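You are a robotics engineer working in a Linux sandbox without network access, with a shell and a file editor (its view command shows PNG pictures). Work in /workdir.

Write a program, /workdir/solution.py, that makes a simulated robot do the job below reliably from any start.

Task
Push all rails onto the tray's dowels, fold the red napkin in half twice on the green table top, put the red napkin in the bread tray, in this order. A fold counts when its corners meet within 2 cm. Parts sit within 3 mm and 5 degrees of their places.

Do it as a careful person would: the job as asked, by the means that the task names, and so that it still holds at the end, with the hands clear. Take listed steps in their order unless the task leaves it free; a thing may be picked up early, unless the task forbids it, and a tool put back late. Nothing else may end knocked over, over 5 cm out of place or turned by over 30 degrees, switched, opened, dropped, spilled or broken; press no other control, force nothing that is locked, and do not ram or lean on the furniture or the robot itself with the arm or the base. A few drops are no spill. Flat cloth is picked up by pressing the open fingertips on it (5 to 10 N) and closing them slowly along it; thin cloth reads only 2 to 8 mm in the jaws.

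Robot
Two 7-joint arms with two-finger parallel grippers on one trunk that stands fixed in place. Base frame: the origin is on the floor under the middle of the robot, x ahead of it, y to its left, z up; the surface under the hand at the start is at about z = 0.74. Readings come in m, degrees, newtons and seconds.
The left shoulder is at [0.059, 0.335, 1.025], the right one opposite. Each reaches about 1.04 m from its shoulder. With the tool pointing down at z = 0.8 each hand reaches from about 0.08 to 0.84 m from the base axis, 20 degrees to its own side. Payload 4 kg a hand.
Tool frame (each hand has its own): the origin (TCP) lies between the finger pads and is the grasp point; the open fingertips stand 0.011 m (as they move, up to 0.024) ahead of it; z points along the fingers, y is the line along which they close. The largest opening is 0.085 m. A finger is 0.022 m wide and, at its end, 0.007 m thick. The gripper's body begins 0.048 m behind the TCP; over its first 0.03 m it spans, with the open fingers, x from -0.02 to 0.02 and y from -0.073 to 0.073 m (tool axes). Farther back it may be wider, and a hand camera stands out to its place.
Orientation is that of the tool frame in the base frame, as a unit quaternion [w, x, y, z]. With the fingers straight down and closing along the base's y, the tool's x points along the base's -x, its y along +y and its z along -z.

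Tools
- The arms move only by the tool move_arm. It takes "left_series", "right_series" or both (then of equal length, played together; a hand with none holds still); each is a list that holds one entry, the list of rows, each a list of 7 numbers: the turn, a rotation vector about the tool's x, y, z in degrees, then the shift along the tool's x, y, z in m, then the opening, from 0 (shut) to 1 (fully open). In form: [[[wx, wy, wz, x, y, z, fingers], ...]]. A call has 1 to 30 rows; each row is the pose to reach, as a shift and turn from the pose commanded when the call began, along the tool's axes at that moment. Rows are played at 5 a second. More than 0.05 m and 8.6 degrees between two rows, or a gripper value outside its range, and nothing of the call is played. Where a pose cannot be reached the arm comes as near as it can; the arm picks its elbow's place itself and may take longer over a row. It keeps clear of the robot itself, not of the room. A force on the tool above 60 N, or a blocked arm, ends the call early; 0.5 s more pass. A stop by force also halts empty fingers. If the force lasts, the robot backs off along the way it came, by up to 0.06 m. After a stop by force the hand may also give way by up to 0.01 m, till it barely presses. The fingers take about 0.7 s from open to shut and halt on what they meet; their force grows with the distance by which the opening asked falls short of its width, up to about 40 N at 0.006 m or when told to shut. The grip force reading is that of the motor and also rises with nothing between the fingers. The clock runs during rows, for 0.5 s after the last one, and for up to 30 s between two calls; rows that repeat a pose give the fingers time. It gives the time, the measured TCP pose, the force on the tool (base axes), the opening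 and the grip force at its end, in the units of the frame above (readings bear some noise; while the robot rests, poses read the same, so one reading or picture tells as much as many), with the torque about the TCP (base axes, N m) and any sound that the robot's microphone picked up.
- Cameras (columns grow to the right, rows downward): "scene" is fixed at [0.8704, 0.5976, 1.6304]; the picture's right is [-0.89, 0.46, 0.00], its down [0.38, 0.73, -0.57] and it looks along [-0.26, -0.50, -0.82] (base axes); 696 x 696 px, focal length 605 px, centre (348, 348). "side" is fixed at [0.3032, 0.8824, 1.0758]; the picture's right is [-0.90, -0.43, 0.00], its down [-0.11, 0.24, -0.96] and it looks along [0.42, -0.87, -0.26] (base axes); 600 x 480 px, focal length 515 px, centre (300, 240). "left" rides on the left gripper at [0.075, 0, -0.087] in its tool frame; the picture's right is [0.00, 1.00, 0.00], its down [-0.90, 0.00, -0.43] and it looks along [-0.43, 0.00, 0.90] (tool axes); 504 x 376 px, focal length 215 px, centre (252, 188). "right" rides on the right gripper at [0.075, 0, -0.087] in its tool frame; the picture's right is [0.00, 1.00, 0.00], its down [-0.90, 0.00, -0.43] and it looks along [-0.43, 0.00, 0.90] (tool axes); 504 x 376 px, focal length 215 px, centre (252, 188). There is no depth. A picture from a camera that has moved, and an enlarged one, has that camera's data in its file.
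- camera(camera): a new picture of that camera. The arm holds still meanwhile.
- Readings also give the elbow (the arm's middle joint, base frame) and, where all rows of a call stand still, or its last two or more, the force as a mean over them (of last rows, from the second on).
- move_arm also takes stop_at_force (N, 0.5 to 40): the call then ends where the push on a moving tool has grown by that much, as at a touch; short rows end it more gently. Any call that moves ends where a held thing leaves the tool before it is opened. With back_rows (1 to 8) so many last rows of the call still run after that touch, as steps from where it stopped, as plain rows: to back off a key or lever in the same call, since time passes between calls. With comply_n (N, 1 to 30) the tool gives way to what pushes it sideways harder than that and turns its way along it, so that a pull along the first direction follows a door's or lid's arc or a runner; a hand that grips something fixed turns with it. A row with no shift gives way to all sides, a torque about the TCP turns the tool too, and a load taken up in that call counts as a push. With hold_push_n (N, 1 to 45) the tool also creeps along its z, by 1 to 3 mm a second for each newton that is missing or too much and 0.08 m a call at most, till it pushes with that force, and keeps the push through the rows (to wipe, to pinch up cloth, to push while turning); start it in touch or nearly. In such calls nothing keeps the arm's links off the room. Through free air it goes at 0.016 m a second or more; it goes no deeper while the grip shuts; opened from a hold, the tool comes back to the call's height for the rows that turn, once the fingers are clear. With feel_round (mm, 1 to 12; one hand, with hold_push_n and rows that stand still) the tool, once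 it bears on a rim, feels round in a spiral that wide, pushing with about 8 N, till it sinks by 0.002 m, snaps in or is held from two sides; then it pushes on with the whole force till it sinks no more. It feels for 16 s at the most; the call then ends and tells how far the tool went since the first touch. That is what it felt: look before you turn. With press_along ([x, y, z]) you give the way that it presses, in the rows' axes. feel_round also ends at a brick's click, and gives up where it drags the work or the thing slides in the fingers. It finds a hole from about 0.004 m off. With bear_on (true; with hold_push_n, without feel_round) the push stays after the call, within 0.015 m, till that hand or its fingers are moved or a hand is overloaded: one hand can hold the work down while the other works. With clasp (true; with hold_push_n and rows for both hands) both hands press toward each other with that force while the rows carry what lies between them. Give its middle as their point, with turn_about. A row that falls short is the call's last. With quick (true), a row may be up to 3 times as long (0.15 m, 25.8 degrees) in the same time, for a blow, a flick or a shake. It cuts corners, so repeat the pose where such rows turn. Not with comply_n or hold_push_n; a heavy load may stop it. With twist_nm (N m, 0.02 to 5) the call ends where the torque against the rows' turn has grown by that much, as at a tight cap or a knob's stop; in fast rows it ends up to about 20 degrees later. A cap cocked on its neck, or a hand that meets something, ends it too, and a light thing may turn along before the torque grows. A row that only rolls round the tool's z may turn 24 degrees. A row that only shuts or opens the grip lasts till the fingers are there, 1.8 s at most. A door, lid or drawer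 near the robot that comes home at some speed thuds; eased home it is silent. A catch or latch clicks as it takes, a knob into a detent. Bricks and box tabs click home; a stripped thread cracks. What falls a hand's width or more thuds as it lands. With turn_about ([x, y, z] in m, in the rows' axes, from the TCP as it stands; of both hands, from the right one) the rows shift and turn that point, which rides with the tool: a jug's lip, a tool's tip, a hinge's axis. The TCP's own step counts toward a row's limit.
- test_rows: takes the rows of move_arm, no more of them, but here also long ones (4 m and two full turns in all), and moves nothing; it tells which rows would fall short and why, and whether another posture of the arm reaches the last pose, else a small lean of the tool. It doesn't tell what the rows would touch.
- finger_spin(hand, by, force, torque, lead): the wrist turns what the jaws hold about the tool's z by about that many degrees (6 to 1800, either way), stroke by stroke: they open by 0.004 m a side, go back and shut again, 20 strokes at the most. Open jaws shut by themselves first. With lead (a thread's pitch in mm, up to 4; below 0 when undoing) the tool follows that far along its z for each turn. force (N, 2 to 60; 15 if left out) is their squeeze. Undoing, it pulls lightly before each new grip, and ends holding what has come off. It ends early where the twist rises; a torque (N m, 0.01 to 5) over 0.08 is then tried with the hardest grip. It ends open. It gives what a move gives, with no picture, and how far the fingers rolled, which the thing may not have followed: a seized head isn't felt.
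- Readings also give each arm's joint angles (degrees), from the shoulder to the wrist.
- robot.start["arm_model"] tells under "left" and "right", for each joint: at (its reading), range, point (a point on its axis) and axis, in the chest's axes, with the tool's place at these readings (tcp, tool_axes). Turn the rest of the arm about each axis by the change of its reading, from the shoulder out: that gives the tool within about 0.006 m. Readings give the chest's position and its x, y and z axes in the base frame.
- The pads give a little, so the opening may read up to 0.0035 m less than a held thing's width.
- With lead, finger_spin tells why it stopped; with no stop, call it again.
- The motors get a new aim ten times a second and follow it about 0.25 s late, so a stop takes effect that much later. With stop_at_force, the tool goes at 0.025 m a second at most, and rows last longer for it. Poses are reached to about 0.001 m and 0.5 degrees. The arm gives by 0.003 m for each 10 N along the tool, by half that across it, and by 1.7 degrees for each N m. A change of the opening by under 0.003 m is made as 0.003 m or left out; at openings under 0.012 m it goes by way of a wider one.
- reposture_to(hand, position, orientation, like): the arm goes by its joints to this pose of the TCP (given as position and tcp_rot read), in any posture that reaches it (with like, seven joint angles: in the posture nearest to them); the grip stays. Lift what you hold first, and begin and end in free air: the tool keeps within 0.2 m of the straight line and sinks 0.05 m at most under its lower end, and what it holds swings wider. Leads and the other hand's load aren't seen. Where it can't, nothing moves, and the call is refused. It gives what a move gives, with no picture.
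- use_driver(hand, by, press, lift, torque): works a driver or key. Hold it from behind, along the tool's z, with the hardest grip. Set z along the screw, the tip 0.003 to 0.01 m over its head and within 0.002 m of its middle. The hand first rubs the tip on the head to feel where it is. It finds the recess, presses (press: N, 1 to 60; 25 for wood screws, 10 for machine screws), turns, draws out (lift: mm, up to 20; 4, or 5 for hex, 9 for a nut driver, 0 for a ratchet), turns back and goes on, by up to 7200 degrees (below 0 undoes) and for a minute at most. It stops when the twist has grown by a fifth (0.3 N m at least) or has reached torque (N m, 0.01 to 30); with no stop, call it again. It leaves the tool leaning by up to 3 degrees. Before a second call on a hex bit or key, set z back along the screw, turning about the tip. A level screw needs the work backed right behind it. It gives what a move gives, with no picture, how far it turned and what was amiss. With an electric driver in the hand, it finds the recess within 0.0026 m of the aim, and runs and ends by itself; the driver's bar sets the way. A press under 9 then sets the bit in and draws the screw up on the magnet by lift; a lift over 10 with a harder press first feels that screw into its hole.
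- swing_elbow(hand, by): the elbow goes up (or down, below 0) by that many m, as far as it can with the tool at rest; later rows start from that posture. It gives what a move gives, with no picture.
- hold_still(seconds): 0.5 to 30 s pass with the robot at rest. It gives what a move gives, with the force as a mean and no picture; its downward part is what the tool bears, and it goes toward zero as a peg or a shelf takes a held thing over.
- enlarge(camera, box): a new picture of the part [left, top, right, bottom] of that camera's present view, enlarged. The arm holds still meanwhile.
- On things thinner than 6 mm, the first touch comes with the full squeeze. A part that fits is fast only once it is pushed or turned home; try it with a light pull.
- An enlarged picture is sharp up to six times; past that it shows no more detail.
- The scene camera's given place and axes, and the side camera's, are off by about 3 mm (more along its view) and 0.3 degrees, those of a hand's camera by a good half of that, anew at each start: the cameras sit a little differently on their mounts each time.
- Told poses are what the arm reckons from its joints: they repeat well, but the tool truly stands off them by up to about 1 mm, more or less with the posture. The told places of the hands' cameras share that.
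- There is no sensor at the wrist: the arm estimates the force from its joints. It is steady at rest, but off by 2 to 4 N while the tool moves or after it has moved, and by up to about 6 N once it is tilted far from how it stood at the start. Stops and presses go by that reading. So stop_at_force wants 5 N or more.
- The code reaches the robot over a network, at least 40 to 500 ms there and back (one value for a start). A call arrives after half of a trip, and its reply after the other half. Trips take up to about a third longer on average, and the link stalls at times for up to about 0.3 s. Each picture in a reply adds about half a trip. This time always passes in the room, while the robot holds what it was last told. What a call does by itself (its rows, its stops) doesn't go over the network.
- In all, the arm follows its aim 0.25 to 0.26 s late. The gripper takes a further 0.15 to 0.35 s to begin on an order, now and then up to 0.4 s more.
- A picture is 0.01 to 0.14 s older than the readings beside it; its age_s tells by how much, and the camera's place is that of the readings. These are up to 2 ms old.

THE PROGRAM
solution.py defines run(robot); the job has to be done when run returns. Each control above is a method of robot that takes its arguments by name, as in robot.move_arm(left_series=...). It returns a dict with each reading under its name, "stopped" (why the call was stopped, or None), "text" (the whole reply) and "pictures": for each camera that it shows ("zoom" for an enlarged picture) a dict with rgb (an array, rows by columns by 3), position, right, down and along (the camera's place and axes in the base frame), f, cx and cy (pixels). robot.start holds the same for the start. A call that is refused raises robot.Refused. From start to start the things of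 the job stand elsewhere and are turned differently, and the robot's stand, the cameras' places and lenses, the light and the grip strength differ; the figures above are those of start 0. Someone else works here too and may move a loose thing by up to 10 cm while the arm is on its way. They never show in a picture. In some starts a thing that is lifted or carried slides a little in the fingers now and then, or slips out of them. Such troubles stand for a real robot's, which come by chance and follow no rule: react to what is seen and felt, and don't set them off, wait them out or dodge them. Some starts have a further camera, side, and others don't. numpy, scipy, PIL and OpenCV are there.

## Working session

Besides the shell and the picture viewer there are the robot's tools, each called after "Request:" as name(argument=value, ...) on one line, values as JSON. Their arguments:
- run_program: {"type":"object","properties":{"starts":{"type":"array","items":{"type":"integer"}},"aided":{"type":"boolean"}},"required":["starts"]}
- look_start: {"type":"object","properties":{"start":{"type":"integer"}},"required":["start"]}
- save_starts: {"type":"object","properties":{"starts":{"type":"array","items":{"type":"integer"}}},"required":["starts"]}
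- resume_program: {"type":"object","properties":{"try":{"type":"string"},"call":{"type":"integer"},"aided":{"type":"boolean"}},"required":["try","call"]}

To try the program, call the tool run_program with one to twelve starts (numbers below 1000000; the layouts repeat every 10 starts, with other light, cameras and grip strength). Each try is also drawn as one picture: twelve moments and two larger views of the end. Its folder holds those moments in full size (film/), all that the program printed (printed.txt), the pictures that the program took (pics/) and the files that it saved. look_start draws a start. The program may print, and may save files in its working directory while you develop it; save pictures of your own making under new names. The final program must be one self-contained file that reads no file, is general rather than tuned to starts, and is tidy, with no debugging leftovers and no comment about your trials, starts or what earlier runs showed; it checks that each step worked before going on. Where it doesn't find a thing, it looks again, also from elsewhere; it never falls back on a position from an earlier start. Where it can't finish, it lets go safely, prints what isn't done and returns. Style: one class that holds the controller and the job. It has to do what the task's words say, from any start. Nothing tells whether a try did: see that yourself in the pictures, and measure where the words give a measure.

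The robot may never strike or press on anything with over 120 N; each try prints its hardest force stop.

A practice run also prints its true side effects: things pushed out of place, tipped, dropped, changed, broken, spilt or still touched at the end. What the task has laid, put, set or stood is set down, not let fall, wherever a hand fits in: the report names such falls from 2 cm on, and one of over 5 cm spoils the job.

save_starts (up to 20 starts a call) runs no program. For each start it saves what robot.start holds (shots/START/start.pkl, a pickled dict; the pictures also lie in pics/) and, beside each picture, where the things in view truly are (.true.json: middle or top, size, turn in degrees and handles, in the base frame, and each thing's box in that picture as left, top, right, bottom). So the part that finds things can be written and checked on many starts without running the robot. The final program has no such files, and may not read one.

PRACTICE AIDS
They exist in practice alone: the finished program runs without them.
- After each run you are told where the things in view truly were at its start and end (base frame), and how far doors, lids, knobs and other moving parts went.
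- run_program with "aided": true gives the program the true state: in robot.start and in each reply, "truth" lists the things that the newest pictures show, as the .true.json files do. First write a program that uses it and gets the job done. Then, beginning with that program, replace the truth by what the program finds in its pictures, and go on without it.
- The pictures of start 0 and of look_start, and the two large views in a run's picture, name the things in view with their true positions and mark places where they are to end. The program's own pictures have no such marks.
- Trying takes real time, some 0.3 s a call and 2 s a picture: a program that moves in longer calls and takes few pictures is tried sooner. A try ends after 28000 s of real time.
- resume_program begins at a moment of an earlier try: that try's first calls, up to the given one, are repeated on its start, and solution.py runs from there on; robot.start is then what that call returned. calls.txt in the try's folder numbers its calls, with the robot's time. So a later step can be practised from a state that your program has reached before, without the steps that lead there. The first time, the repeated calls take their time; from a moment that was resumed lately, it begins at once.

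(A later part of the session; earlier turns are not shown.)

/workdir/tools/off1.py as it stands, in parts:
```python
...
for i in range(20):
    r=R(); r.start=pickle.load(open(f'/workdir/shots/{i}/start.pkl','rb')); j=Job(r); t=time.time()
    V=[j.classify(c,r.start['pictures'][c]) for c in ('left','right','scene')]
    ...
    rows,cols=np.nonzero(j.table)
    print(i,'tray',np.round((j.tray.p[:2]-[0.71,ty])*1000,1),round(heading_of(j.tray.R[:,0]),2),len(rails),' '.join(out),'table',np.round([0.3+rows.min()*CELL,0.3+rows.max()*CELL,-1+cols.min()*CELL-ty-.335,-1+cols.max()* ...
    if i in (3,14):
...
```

View /tmp/m.png

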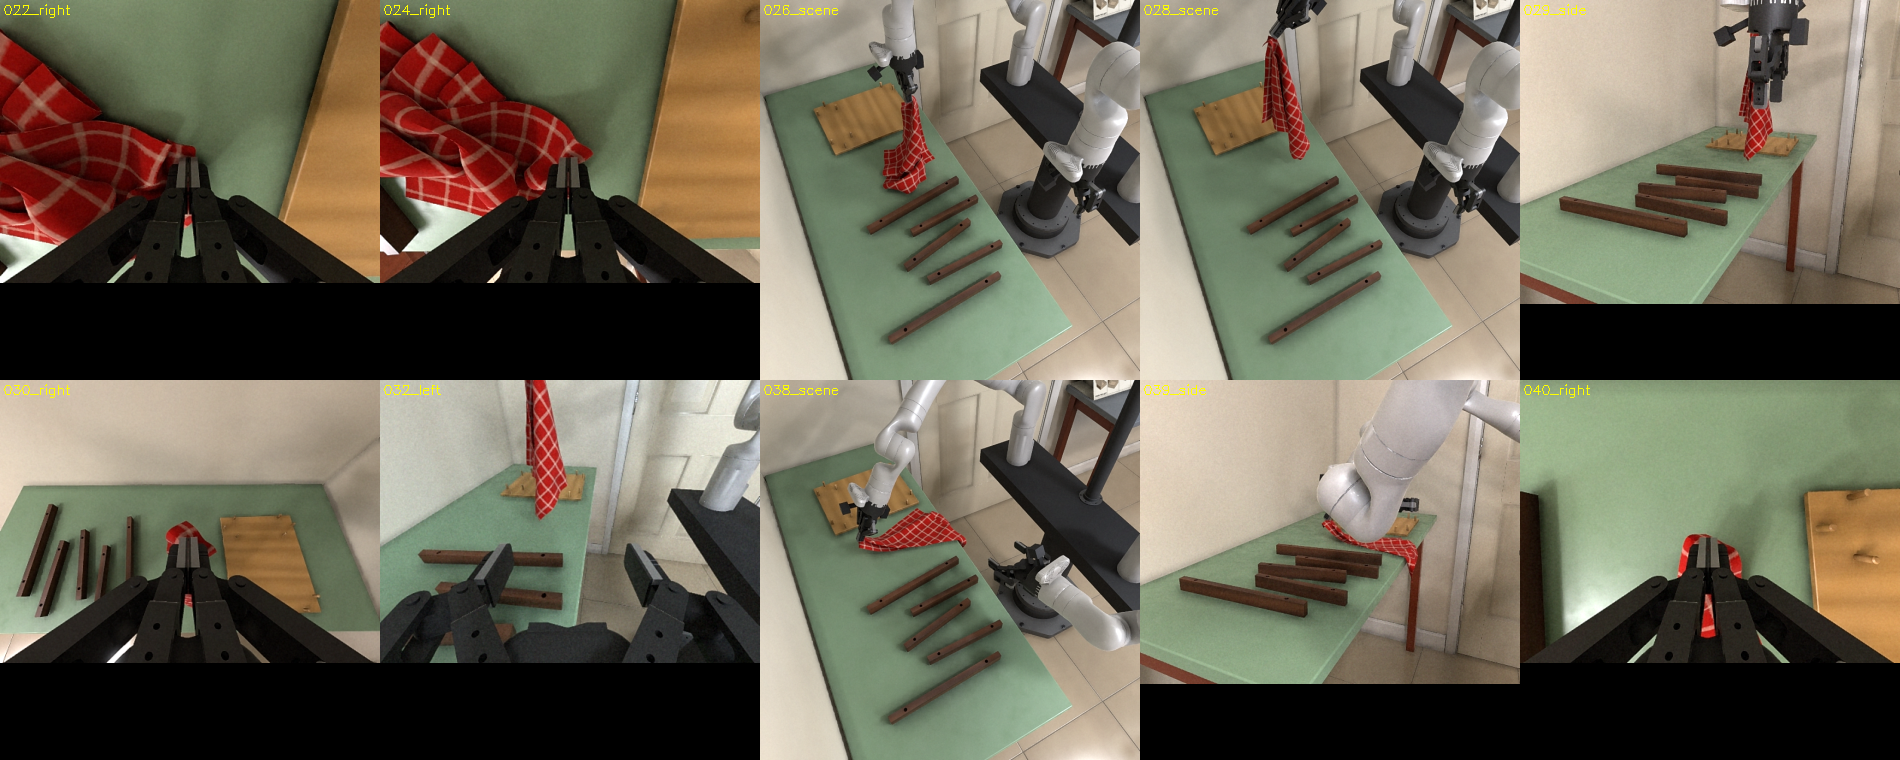

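```bash
cd /workdir; sed -i 's/j=Job(r); t=time.time()/j=Job(r); t0=time.time()/; s/(t1-t,t2/(t1-t0,t2/' tools/off1.py; python3 tools/off1.py
```

```text
0 tray [ 3.  -0.2] 1.18 5 s(2,0,0) s(0,1,-1) s(1,2,0) l(2,1,0) l(-1,0,-1) table [ 0.496  1.044 -0.656  0.65 ] 0.2 0.3 1.2
1 tray [ 4.5 -0.8] 0.2 5 s(-2,-2,0) s(0,-0,-1) s(1,-1,0) l(-1,-2,0) l(-1,0,1) table [ 0.492  1.042 -0.644  0.65 ] 0.1 0.2 1.2
2 tray [ 0.5 -3.3] -0.03 5 s(-3,-0,0) s(-0,1,1) s(-0,-0,-1) l(-0,-3,0) l(-1,-1,1) table [ 0.488  1.042 -0.652  0.65 ] 0.1 0.2 1.2
3 tray [2.8 1. ] 0.32 5 s(1,-0,0) s(1,-1,1) s(1,2,0) l(1,-1,0) l(-2,-3,1) table [ 0.494  1.042 -0.644  0.664] 0.1 0.2 1.1
4 tray [-1.7  0.5] -0.21 5 s(0,2,1) s(0,0,0) s(0,3,1) l(1,0,0) l(-0,2,0) table [ 0.494  1.04  -0.648  0.656] 0.1 0.2 0.6
5 tray [8.1 2. ] 0.24 5 s(5,1,-1) s(1,2,0) s(2,-0,-1) l(4,3,-1) l(2,2,0) table [ 0.494  1.048 -0.642  0.65 ] 0.1 0.2 1.2
6 tray [-0.8 -6.3] -0.01 5 s(1,5,0) s(-1,7,-1) s(2,6,-1) l(-1,4,0) l(-1,7,2) table [ 0.484  1.048 -0.66   0.656] 0.1 0.2 1.5
7 tray [-5.   1.5] -0.07 5 s(-1,1,0) s(-2,1,0) s(-5,1,2) l(-3,-1,0) l(-5,2,-1) table [ 0.492  1.036 -0.646  0.66 ] 0.1 0.2 1.1
8 tray [1.5 1.2] 0.02 5 s(1,9,-2) s(-3,6,-1) s(3,4,1) l(-1,7,1) l(0,9,0) table [ 0.486  1.044 -0.646  0.654] 0.1 0.2 0.9
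9 tray [-3.7 -3.1] -0.2 5 s(-4,3,0) s(-1,0,0) s(-1,1,0) l(-1,1,0) l(-3,-4,-1) table [ 0.496  1.044 -0.654  0.646] 0.1 0.2 0.9
10 tray [-1.8 -2.5] 0.13 5 s(-0,3,0) s(-3,1,-1) s(-3,2,0) l(-2,4,0) l(-3,2,-1) table [ 0.488  1.044 -0.652  0.644] 0.1 0.2 0.7
11 tray [1.4 4.2] 0.17 5 s(-2,5,0) s(-1,3,-1) s(1,2,0) l(1,2,0) l(1,3,-1) table [ 0.49   1.042 -0.644  0.654] 0.1 0.2 1.2
12 tray [2.9 2.3] -0.01 5 s(4,2,0) s(5,3,1) s(6,3,1) l(6,2,0) l(4,3,1) table [ 0.496  1.046 -0.642  0.652] 0.1 0.2 1.0
13 tray [ 2.8 -0.3] 0.08 5 s(4,3,0) s(1,0,1) s(2,4,0) l(3,2,0) l(2,1,1) table [ 0.494  1.044 -0.65   0.65 ] 0.1 0.2 0.7
14 tray [2.9 0.3] -0.17 4 s(-1,-1,-1) s(-1,1,0) s(0,3,1) s!!!(-43,-1,-4) s!!!(-110,-133,-6) table [ 0.486  1.04  -0.644  0.662] 0.1 0.2 1.4
15 tray [ 1.  -0.5] 0.04 5 s(0,2,-1) s(-1,1,0) s(-0,-0,-1) l(0,1,-1) l(1,1,0) table [ 0.494  1.042 -0.652  0.654] 0.1 0.2 1.0
16 tray [ 0.3 -1.2] 0.03 5 s(1,-2,0) s(1,-1,1) s(-1,-2,-1) l(-1,-3,0) l(-2,-2,0) table [ 0.496  1.04  -0.654  0.644] 0.1 0.2 1.3
17 tray [2.1 1.7] 0.04 5 s(1,7,0) s(0,-3,2) s(3,-3,0) l(3,-0,0) l(0,-1,-1) table [ 0.492  1.054 -0.654  0.658] 0.1 0.2 1.5
18 tray [-6.2 -0. ] -0.07 5 s(-3,2,-2) s(-3,10,-7) s(-1,-3,1) l(-5,1,-1) l(-4,-0,0) table [ 0.488  1.042 -0.648  0.66 ] 0.1 0.2 0.8
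19 tray [-0.9 -0.6] 0.37 5 s(-2,0,0) s(-2,-2,0) s(-1,-3,0) l(-2,-2,0) l(-5,-2,-1) table [ 0.492  1.044 -0.648  0.654] 0.1 0.2 1.3
```

```bash
cd /workdir && ls -la . src tools runs && cat tools/build.sh
```

```text
.:
total 44
drwxr-xr-x  8 agent agent 4096 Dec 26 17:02 .
drwxr-xr-x 22 root  root  4096 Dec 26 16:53 ..
drwxr-xr-x  2 agent agent 4096 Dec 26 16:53 pics
drwxr-xr-x  8 agent agent 4096 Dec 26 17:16 runs
drwxr-xr-x 22 agent agent 4096 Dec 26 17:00 shots
-rw-r--r--  1 agent agent 4819 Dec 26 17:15 solution.py
drwxr-xr-x  2 agent agent 4096 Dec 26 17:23 src
drwxr-xr-x  3 agent agent 4096 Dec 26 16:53 start0
drwxr-xr-x  2 agent agent 4096 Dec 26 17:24 tools

runs:
total 32
drwxr-xr-x 8 agent agent 4096 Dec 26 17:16 .
drwxr-xr-x 8 agent agent 4096 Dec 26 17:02 ..
drwxr-xr-x 4 agent agent 4096 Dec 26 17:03 002_start0
drwxr-xr-x 4 agent agent 4096 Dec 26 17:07 003_start0
drwxr-xr-x 4 agent agent 4096 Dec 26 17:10 004_start0
drwxr-xr-x 4 agent agent 4096 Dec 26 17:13 005_start0
drwxr-xr-x 4 agent agent 4096 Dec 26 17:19 006_start0
drwxr-xr-x 4 agent agent 4096 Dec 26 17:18 006_start2

src:
total 64
drwxr-xr-x 2 agent agent  4096 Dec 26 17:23 .
drwxr-xr-x 8 agent agent  4096 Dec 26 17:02 ..
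-rw-r--r-- 1 agent agent  5152 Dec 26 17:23 a_head.py
-rw-r--r-- 1 agent agent  5405 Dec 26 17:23 b_motion.py
-rw-r--r-- 1 agent agent 11698 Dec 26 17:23 c_vision.py
-rw-r--r-- 1 agent agent 18113 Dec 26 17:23 d_rails.py
-rw-r--r-- 1 agent agent  3249 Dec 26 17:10 probe_base.py
-rw-r--r-- 1 agent agent    85 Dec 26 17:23 z_run.py

tools:
total 24
drwxr-xr-x 2 agent agent 4096 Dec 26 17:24 .
drwxr-xr-x 8 agent agent 4096 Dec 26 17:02 ..
-rwxr-xr-x 1 agent agent  108 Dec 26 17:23 build.sh
-rw-r--r-- 1 agent agent 1480 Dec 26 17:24 off1.py
-rw-r--r-- 1 agent agent  638 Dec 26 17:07 pics.py
-rw-r--r-- 1 agent agent 1675 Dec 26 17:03 viz.py
#!/bin/bash
cd /workdir; cat src/[a-z]_*.py $1 > ${2:-solution.py}; python3 -m py_compile ${2:-solution.py}
```

```bash
cd /workdir && cat src/a_head.py src/b_motion.py
```

```text
"""Build the bread tray, fold the napkin twice and lay it in the tray."""
from collections import namedtuple

import cv2
import numpy as np
from scipy.spatial.transform import Rotation

Pose = namedtuple("Pose", "p R")
Way = namedtuple("Way", "p R opening", defaults=(None, None, None))
Rail = namedtuple("Rail", "kind pose standing")

HANDS = ("left", "right")
SIDE = {"left": 1.0, "right": -1.0}
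UP = np.array([0.0, 0.0, 1.0])

# The robot (m).
SHOULDER = {hand: np.array([0.059, 0.335 * SIDE[hand], 1.025]) for hand in HANDS}
WRIST = 0.31            # from the TCP back to the wrist
REACH = 0.712           # from the shoulder to the wrist, the elbow still bent
JAW = 0.085
TIP = 0.0245            # from the TCP to the shut fingertips

# The parts (m). The tray's x runs along it, toward the end with the divider.
RAIL_SIZE = {"short": np.array([0.234, 0.016, 0.03]), "long": np.array([0.328, 0.016, 0.03])}
RAIL_HOLE = {"short": 0.085, "long": 0.12}
TRAY_SIZE = np.array([0.33, 0.27, 0.01])
TRAY_TOP = 0.012
DOWEL = 0.024
SLOTS = {
    "far": ("short", 0.156, 0.0),
    "divider": ("short", 0.086, 0.0),
    "near": ("short", -0.156, 0.0),
    "right": ("long", 0.0, -0.126),
    "left": ("long", 0.0, 0.126),
}
RAIL_LEAN = 30.0        # degrees; the hand's camera then looks about straight down

# The map of the table: rows along x, columns along y.
MAP_ORIGIN = np.array([0.3, -1.0])
MAP_SHAPE = (440, 1000)
CELL = 0.002


class Setback(Exception):
    """A step did not work; it may be tried again."""


def unit(v):
    return np.asarray(v, float) / max(np.linalg.norm(v), 1e-9)


def wrap(angle, period=360.0):
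    return (angle + period / 2) % period - period / 2


def level(heading):
    """The level unit vector with this heading."""
    return np.array([np.cos(np.radians(heading)), np.sin(np.radians(heading)), 0.0])


def heading_of(v):
    return float(np.degrees(np.arctan2(v[1], v[0])))


def turn(axis, degrees):
    return Rotation.from_rotvec(np.asarray(axis, float) * degrees, degrees=True).as_matrix()


def rotvec(R):
    return Rotation.from_matrix(R).as_rotvec(degrees=True)


def tool(heading, lean=0.0, toward=None):
    """A tool that points down, its camera on the side of `heading`, its tip leaning `toward`."""
    toward = heading if toward is None else toward
    return turn(level(toward - 90), lean) @ turn(UP, heading) @ np.diag([1.0, -1.0, -1.0])


def swing_and_heading(R):
    """A tool's orientation as its tilt from straight down (rotation vector) and its heading."""
    axis = np.cross(-UP, R[:, 2])
    swing = unit(axis) * np.degrees(np.arctan2(np.linalg.norm(axis), -R[2, 2]))
    return swing, heading_of(turn(swing, -1) @ R[:, 0])


def compose(a, b):
    return Pose(a.p + a.R @ b.p, a.R @ b.R)


def inverse(a):
    return Pose(-a.R.T @ a.p, a.R.T)


def project(view, points):
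    """Pixel places (the first pixel's middle is at 0, 0) of points in the base frame."""
    d = np.asarray(points, float) - view["position"]
    depth = np.maximum(d @ view["along"], 1e-3)
    return np.stack([view["cx"] - 0.5 + view["f"] * (d @ view["right"]) / depth,
                     view["cy"] - 0.5 + view["f"] * (d @ view["down"]) / depth], -1)


def sample(image, uv):
    """An image's values at a 2-D array of pixel places; zero outside it."""
    uv = np.clip(uv, -1e4, 1e4).astype(np.float32)
    return cv2.remap(np.asarray(image, np.float32), uv[..., 0], uv[..., 1], cv2.INTER_LINEAR)


def disc(radius):
    return cv2.getStructuringElement(cv2.MORPH_ELLIPSE, (2 * int(radius) + 1,) * 2)


def morph(mask, operation, radius):
    return cv2.morphologyEx(mask.astype(np.uint8), operation, disc(radius)) > 0


def largest(mask):
    """The largest connected part of a mask."""
    count, labels, stats, _ = cv2.connectedComponentsWithStats(mask.astype(np.uint8))
    return labels == 1 + np.argmax(stats[1:, cv2.CC_STAT_AREA]) if count > 1 else mask > 0


def cells(points):
    """Map places (column, row) of points in the base frame."""
    return ((np.asarray(points)[..., :2] - MAP_ORIGIN) / CELL)[..., ::-1]


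def box_points(pose, length, width):
    """The four corners of a level rectangle."""
    signs = np.array([[1, 1, 0], [1, -1, 0], [-1, -1, 0], [-1, 1, 0]])
    return pose.p + (signs * [length / 2, width / 2, 0]) @ pose.R.T


def footprint(pose, length, width):
    mask = np.zeros(MAP_SHAPE, np.uint8)
    cv2.fillConvexPoly(mask, np.round(cells(box_points(pose, length, width))).astype(np.int32), 1)
    return mask > 0


class Job:
    """The controller and the job."""

    def __init__(self, robot):
        self.robot = robot
        self.now = robot.start
        self.aim = {hand: self.pose(hand) for hand in HANDS}
        self.opening = {hand: min(1.0, self.gap(hand) / JAW) for hand in HANDS}
        self.table_z = 0.74
        self.table = np.zeros(MAP_SHAPE, bool)
        self.table_colour = {}
        self.tray = None
        self.tray_home = None
        self.seated = set()
        rows, columns = np.indices(MAP_SHAPE)
        self.grid = np.stack([MAP_ORIGIN[0] + rows * CELL, MAP_ORIGIN[1] + columns * CELL,
                              np.zeros(MAP_SHAPE)], -1)

    # ------------------------------------------------------------------ motion

    def pose(self, hand):
        w, x, y, z = self.now[hand + "_tcp_rot"]
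        return Pose(np.array(self.now[hand + "_position"], float),
                    Rotation.from_quat([x, y, z, w]).as_matrix())

    def gap(self, hand):
        return self.now[hand + "_finger_gap"]

    @staticmethod
    def spare_reach(hand, p, R):
        """How much farther from the shoulder the wrist could be at this pose."""
        return REACH - np.linalg.norm(p - WRIST * R[:, 2] - SHOULDER[hand], axis=-1)

    def plan(self, paths, step, rows):
        """Poses and openings, row by row, along each hand's ways. The wrist never winds up."""
        state, plans = {}, {hand: [] for hand in paths}
        for hand in paths:
            swing, heading = swing_and_heading(self.aim[hand].R)
            wrist = -SIDE[hand] * self.now[hand + "_joint angles"][6]
            state[hand] = np.r_[self.aim[hand].p, swing, wrist + wrap(heading - wrist),
                                self.opening[hand]]
        for leg in range(max(len(ways) for ways in paths.values())):
            goals, count = {}, rows
            for hand, ways in paths.items():
                way = ways[leg] if leg < len(ways) else Way()
                goal = goals[hand] = state[hand].copy()
                if way.p is not None:
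                    goal[:3] = way.p
                if way.R is not None:
                    goal[3:6], goal[6] = swing_and_heading(way.R)
                if way.opening is not None:
                    goal[7] = way.opening
                change = goal - state[hand]
                angle = np.linalg.norm(change[3:6]) + abs(change[6])
                count = max(count, int(np.ceil(np.linalg.norm(change[:3]) / step - 1e-6)),
                            int(np.ceil(angle / 8.4 - 1e-6)))
            for hand in paths:
                for s in np.linspace(state[hand], goals[hand], count + 1)[1:]:
                    plans[hand].append((Pose(s[:3], turn(s[3:6], 1) @ tool(s[6])), s[7]))
            state = goals
        return plans

    def play(self, paths, step=0.045, rows=1, settle=0, **options):
        """Move hands through their ways together. True if `stop_at_force` met something."""
        plans = {hand: plan + plan[-1:] * settle
                 for hand, plan in self.plan(paths, step, rows).items()}
        while any(plans.values()):
            series = {hand: [[*map(float, rotvec(self.aim[hand].R.T @ pose.R)),
                              *map(float, self.aim[hand].R.T @ (pose.p - self.aim[hand].p)),
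                              float(np.clip(opening, 0, 1))] for pose, opening in plan[:30]]
                      for hand, plan in plans.items()}
            count = min(next((i for i, row in enumerate(part) if np.linalg.norm(row[:3]) > 170),
                             len(part)) for part in series.values())
            self.now = self.robot.move_arm(
                **{hand + "_series": [part[:count]] for hand, part in series.items()}, **options)
            stopped = self.now["stopped"]
            for hand, plan in plans.items():
                self.aim[hand], self.opening[hand] = plan[count - 1]
                if stopped or "hold_push_n" in options or "out of reach" in self.now["text"]:
                    self.aim[hand] = self.pose(hand)
                del plan[:count]
            if stopped:
                if "stop_at_force" in options and "as much as was asked" in stopped:
                    return True
                raise Setback(stopped)
        return False

    def move(self, hand, p=None, R=None, opening=None, **options):
        return self.play({hand: [Way(p, R, opening)]}, **options)

    def shift(self, hand, by, **options):
        return self.move(hand, self.aim[hand].p + by, **options)

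    def travel(self, paths, **options):
        """Move through free air and make sure that the hands arrive."""
        for _ in range(3):
            self.play(paths, **options)
            short = {}
            for hand, ways in paths.items():
                goal = Pose(*(next((way[i] for way in ways[::-1] if way[i] is not None),
                                   self.aim[hand][i]) for i in (0, 1)))
                there = self.pose(hand)
                if (np.linalg.norm(there.p - goal.p) > 0.004
                        or np.linalg.norm(rotvec(there.R.T @ goal.R)) > 1.5):
                    self.aim[hand] = there
                    short[hand] = [Way(*goal)]
            if not short:
                return
            paths = short
        raise Setback("the %s hand does not get to its place" % " and ".join(paths))

    def trim(self, hand, goal, tolerance=0.0004):
        """Bring the measured pose onto the goal, in free air."""
        for _ in range(3):
            there, aim = self.pose(hand), self.aim[hand]
            if (np.linalg.norm((goal.p - there.p) * [1, 1, 0.4]) < tolerance
                    and np.linalg.norm(rotvec(there.R.T @ goal.R)) < 0.25):
                return
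            self.move(hand, aim.p + goal.p - there.p, goal.R @ there.R.T @ aim.R,
                      step=0.02, settle=1)

    def rise(self, hand, height):
        """The way straight up to a height above the table, if the hand is lower."""
        p = self.aim[hand].p
        return Way(np.r_[p[:2], max(p[2], self.table_z + height)])
```

```bash
cd /workdir && cat src/c_vision.py src/z_run.py
```

```text
    # ------------------------------------------------------------------ vision

    def look(self, camera, box=None):
        """A new picture, or an enlarged part of one, with its materials told apart."""
        if box is None:
            picture = self.robot.camera(camera=camera)["pictures"][camera]
        else:
            picture = self.robot.enlarge(camera=camera, box=box)["pictures"]["zoom"]
        return self.classify(camera, picture)

    def classify(self, camera, picture):
        """Masks of table, rails, tray and napkin, by their colours relative to the table's."""
        view = dict(picture, camera=camera, rgb=np.asarray(picture["rgb"], np.float32))
        for key in ("position", "right", "down", "along"):
            view[key] = np.asarray(picture[key], float)
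        logs = np.log(cv2.GaussianBlur(view["rgb"], (0, 0), 1.0) + 4)
        colour = np.dstack([logs[..., 0] - logs[..., 1], logs[..., 1] - logs[..., 2], logs.mean(2)])
        greenish = (colour[..., 0] < -0.02) & (colour[..., 1] - colour[..., 0] > 0.22)
        greenish = morph(greenish & (colour[..., 2] > np.log(25)), cv2.MORPH_OPEN, 3)
        if greenish.mean() > 0.04:
            self.table_colour[camera] = np.median(colour[greenish], axis=0)
        red, yellow, light = np.moveaxis(
            colour - self.table_colour.get(camera, np.array([-0.17, 0.19, 4.3])), 2, 0)
        view["light"] = light
        view["green"] = (red < 0.12) & (yellow - red > -0.17) & (light > -1.3)
        view["red"] = morph(red - 1.2 * yellow > 0.78, cv2.MORPH_OPEN, 1)
        scale = view["f"] / max(view["position"][2] - self.table_z, 0.1)
        view["napkin"] = morph(view["red"], cv2.MORPH_CLOSE, np.clip(0.005 * scale, 2, 14))
        wood = (red > 0.25) & ~view["napkin"]
        view["tray"] = wood & (yellow > 0.16)
        view["rail"] = wood & (yellow <= 0.16) & (yellow > -0.15) & (light < 0.2)
        view["backdrop"] = view["green"] | view["tray"]
        return view

    def mapped(self, views, name, height):
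        """For each cell of the map, how many views show that material at that height."""
        points = self.grid + (self.table_z + height) * UP
        return sum((sample(view[name], project(view, points)) > 0.5).astype(np.int32)
                   for view in views)

    def map_table(self, views):
        """Widen the known table top by what these views show of it."""
        green = morph(self.mapped(views, "green", 0.0) > 0, cv2.MORPH_OPEN, 8)
        known = largest(morph(green | self.table, cv2.MORPH_CLOSE, 15)) & (green | self.table)
        if known.any():
            hull = cv2.convexHull(cv2.findNonZero(known.astype(np.uint8)))
            self.table = cv2.fillConvexPoly(np.zeros(MAP_SHAPE, np.uint8), hull, 1) > 0

    def inside_table(self, points):
        """How far points lie inside the table's edge."""
        depth = cv2.distanceTransform(self.table.astype(np.uint8), cv2.DIST_L2, 5) * CELL
        return sample(depth, cells(points).reshape(1, -1, 2)).reshape(np.shape(points)[:-1])

    def find_rectangles(self, evidence, sizes, least, limit):
        """Rectangles (name, pose) that cover the positive cells of a map and end where they do."""
        found = []
        rows, columns = np.nonzero(evidence > 0)
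        if len(rows) < 50:
            return found
        centre = np.array([columns.max() + columns.min(), rows.max() + rows.min()]) / 2
        half = int(np.hypot(np.ptp(rows), np.ptp(columns)) / 2) + 20
        offsets = np.arange(-half, half + 1)
        candidates = []
        for heading in np.arange(-90.0, 90.0, 2.0):
            along, across = level(heading)[1::-1], level(heading + 90)[1::-1]
            matrix = np.c_[along, across, centre - half * (along + across)]
            turned = cv2.warpAffine(evidence.astype(np.float32), matrix, (len(offsets),) * 2,
                                    flags=cv2.INTER_LINEAR | cv2.WARP_INVERSE_MAP)
            for name, (length, width) in sizes.items():
                n, m = int(length / CELL) // 2, max(int(width / CELL) // 2 - 1, 1)
                ends, sides = cv2.blur(turned, (9, 2 * m + 1)), cv2.blur(turned, (2 * n - 1, 3))
                score = (cv2.blur(turned, (2 * n - 1, 2 * m + 1))
                         - 0.25 * np.maximum(np.roll(ends, n + 6, 1), np.roll(ends, -n - 6, 1))
                         - 0.05 * (np.roll(sides, m + 4, 0) + np.roll(sides, -m - 4, 0)))
                peaks = (score > least) & (score >= cv2.dilate(score, np.ones((9, 31))))
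                for row, column in zip(*np.nonzero(peaks)):
                    place = MAP_ORIGIN + CELL * (matrix @ [column, row, 1])[::-1]
                    candidates.append((score[row, column], name,
                                       Pose(np.r_[place, self.table_z], turn(UP, heading))))
        taken = np.zeros(MAP_SHAPE, bool)
        for _, name, pose in sorted(candidates, key=lambda c: -c[0])[:400]:
            area = footprint(pose, *sizes[name])
            if len(found) < limit and taken[area].mean() < 0.25:
                found.append((name, pose))
                taken |= footprint(pose, sizes[name][0], sizes[name][1] + 0.008)
        return found

    @staticmethod
    def outline(view, pose, size):
        """Points (box frame) on a box's outline in a view, the edges' directions and numbers."""
        eye = pose.R.T @ (view["position"] - pose.p)
        points, directions, numbers = [], [], []
        for axis in (0, 1):
            other = 1 - axis
            places = np.arange(-size[axis] / 2 + 0.003, size[axis] / 2 - 0.0029,
                               min(0.004, size[axis] / 8))
            for sign in (-1, 1):
                edge = np.zeros((len(places), 3))
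                edge[:, axis], edge[:, other] = places, sign * size[other] / 2
                edge[:, 2] = size[2] / 2 * (-1 if sign * eye[other] > size[other] / 2 else 1)
                points.append(edge)
                directions.append(np.tile(np.eye(3)[axis], (len(places), 1)))
                numbers.append(np.full(len(places), 2 * axis + (sign > 0)))
        return np.vstack(points), np.vstack(directions), np.concatenate(numbers)

    def edge_offsets(self, view, pose, size, inside, outside, radius):
        """Where a view shows a box's outline: points, pixel normals, offsets, edge numbers."""
        points, directions, numbers = self.outline(view, pose, size)
        world = pose.p + points @ pose.R.T
        uv = project(view, world)
        tangent = project(view, world + 0.001 * directions @ pose.R.T) - uv
        tangent /= np.maximum(np.linalg.norm(tangent, axis=1, keepdims=True), 1e-9)
        normal = tangent[:, ::-1] * [1, -1]
        normal *= np.sign(np.sum(normal * (uv - project(view, pose.p)), 1, keepdims=True))
        scale = view["f"] / max(np.median((world - view["position"]) @ view["along"]), 0.05)
        reach = int(max(radius * scale, 2) * 2) + 9
        steps = np.arange(-reach, reach + 1) / 2
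        lines = uv[:, None] + normal[:, None] * steps[:, None]

        def profile(image):
            return sum(sample(image, lines + tangent[:, None] * k) for k in (-1, 0, 1)) / 3

        index = np.arange(9, len(steps) - 9)
        inner, outer = (cv2.blur(profile(view[name]), (5, 1)) for name in (inside, outside))
        score = inner[:, index - 5] + outer[:, index + 5]
        score += 0.2 * (inner[:, index - 2] + outer[:, index + 2])
        best = np.argmax(score - 0.1 * np.abs(steps[index]) / steps[-1], axis=1)
        each = np.arange(len(uv))
        rgb = profile(view["rgb"])[each[:, None], index[best][:, None] + np.arange(-8, 9)]
        first, last = rgb[:, 1:4].mean(1), rgb[:, -4:-1].mean(1)
        contrast = np.maximum(np.sum((first - last) ** 2, 1), 1.0)
        share = np.einsum("nkc,nc->nk", rgb[:, 3:-3] - last[:, None], first - last)
        share = np.clip(share / contrast[:, None], 0, 1)
        offsets = steps[index[best]] - 2.75 + 0.5 * share.sum(1)
        good = score[each, best] > 1.75
        return points[good], normal[good], offsets[good], numbers[good]

    def fit_box(self, views, pose, size, inside, outside, freedom, radius, marks=()):
        """Fit a box to its outline. `freedom`: how far it may shift (m) and turn (degrees).

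        `marks` are (view, point in the box frame, pixel place). Gives the pose and, for the
        edges -y, +y, -x and +x, the share of each that the best view confirms.
        """
        freedom = np.asarray(freedom, float) + 1e-7
        moved, support = np.zeros(6), np.zeros(4)
        nudges = np.eye(6) * np.r_[[1e-4] * 3, [1e-2] * 3]

        def stepped(change):
            return compose(pose, Pose(change[:3], turn(change[3:], 1)))

        for search in (radius, radius / 2, min(radius / 3, 0.003), 0.0015):
            parts = [(view, *self.edge_offsets(view, pose, size, inside, outside, search))
                     for view in views]
            for view, point, uv in marks:
                miss = uv - project(view, pose.p + pose.R @ point)
                parts.append((view, np.tile(point, (16, 1)), np.tile(np.eye(2), (8, 1)),
                              np.tile(miss, 8), np.full(16, 4)))
            slopes, offsets = [], np.concatenate([part[3] for part in parts])
            if len(offsets) < 8:
                return pose, np.zeros(4)
            for view, points, normals, _, _ in parts:
                before = project(view, pose.p + points @ pose.R.T)
                slopes.append(np.stack([
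                    np.sum((project(view, q.p + points @ q.R.T) - before) * normals, 1)
                    for q in map(stepped, nudges)], 1) / nudges.sum(0))
            slopes, change = np.vstack(slopes), np.zeros(6)
            for spread in (20.0, 5.0, 2.0, 1.0, 0.6, 0.6):
                weights = 1 / (1 + ((offsets - slopes @ change) / spread) ** 2) ** 2
                weighted = slopes.T * weights
                change = np.linalg.solve(weighted @ slopes + np.diag(freedom ** -2),
                                         weighted @ offsets - moved / freedom ** 2)
            fits = np.abs(offsets - slopes @ change) < 1.2
            pose, moved, support = stepped(change), moved + change, np.zeros(4)
            totals = np.bincount(self.outline(views[0], pose, size)[2])
            for part, kept in zip(parts, np.split(fits, np.cumsum([len(p[3]) for p in parts]))):
                support = np.maximum(support, np.bincount(part[4][kept], minlength=5)[:4] / totals)
        return pose, support

    def find_hole(self, view, pose, place, search):
        """The pixel place of a rail's hole near `place` along its top, or None."""
        pitch = 0.00025
        along, across = np.meshgrid(place + np.arange(-search - 0.008, search + 0.008, pitch),
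                                    np.arange(-0.0065, 0.0066, pitch), indexing="ij")
        points = pose.p + np.stack([along, across, np.full_like(along, 0.015)], -1) @ pose.R.T
        uv = project(view, points)
        seen = sample(np.ones(view["light"].shape), uv) > 0.99
        if seen.mean() < 0.3:
            return None
        grey = sample(view["rgb"][..., 0], uv)
        usual = np.percentile(grey[seen], 60)
        dark = np.clip((0.85 - grey / usual) / 0.3, 0, 1) * seen
        score = (cv2.filter2D(dark, -1, disc(15) / disc(15).sum())
                 - cv2.blur(dark, (41, 81)))[:, dark.shape[1] // 2]
        score[:28] = score[-28:] = 0
        row = int(np.argmax(score))
        weights = dark * (np.hypot(along - along[row, 0], across) < 0.0062)
        if score[row] < 0.35 or not seen[row - 22:row + 23].all():
            return None
        return project(view, np.tensordot(weights, points, 2) / weights.sum())

    def run(self):
        self.build_tray()


def run(robot):
    Job(robot).run()
```

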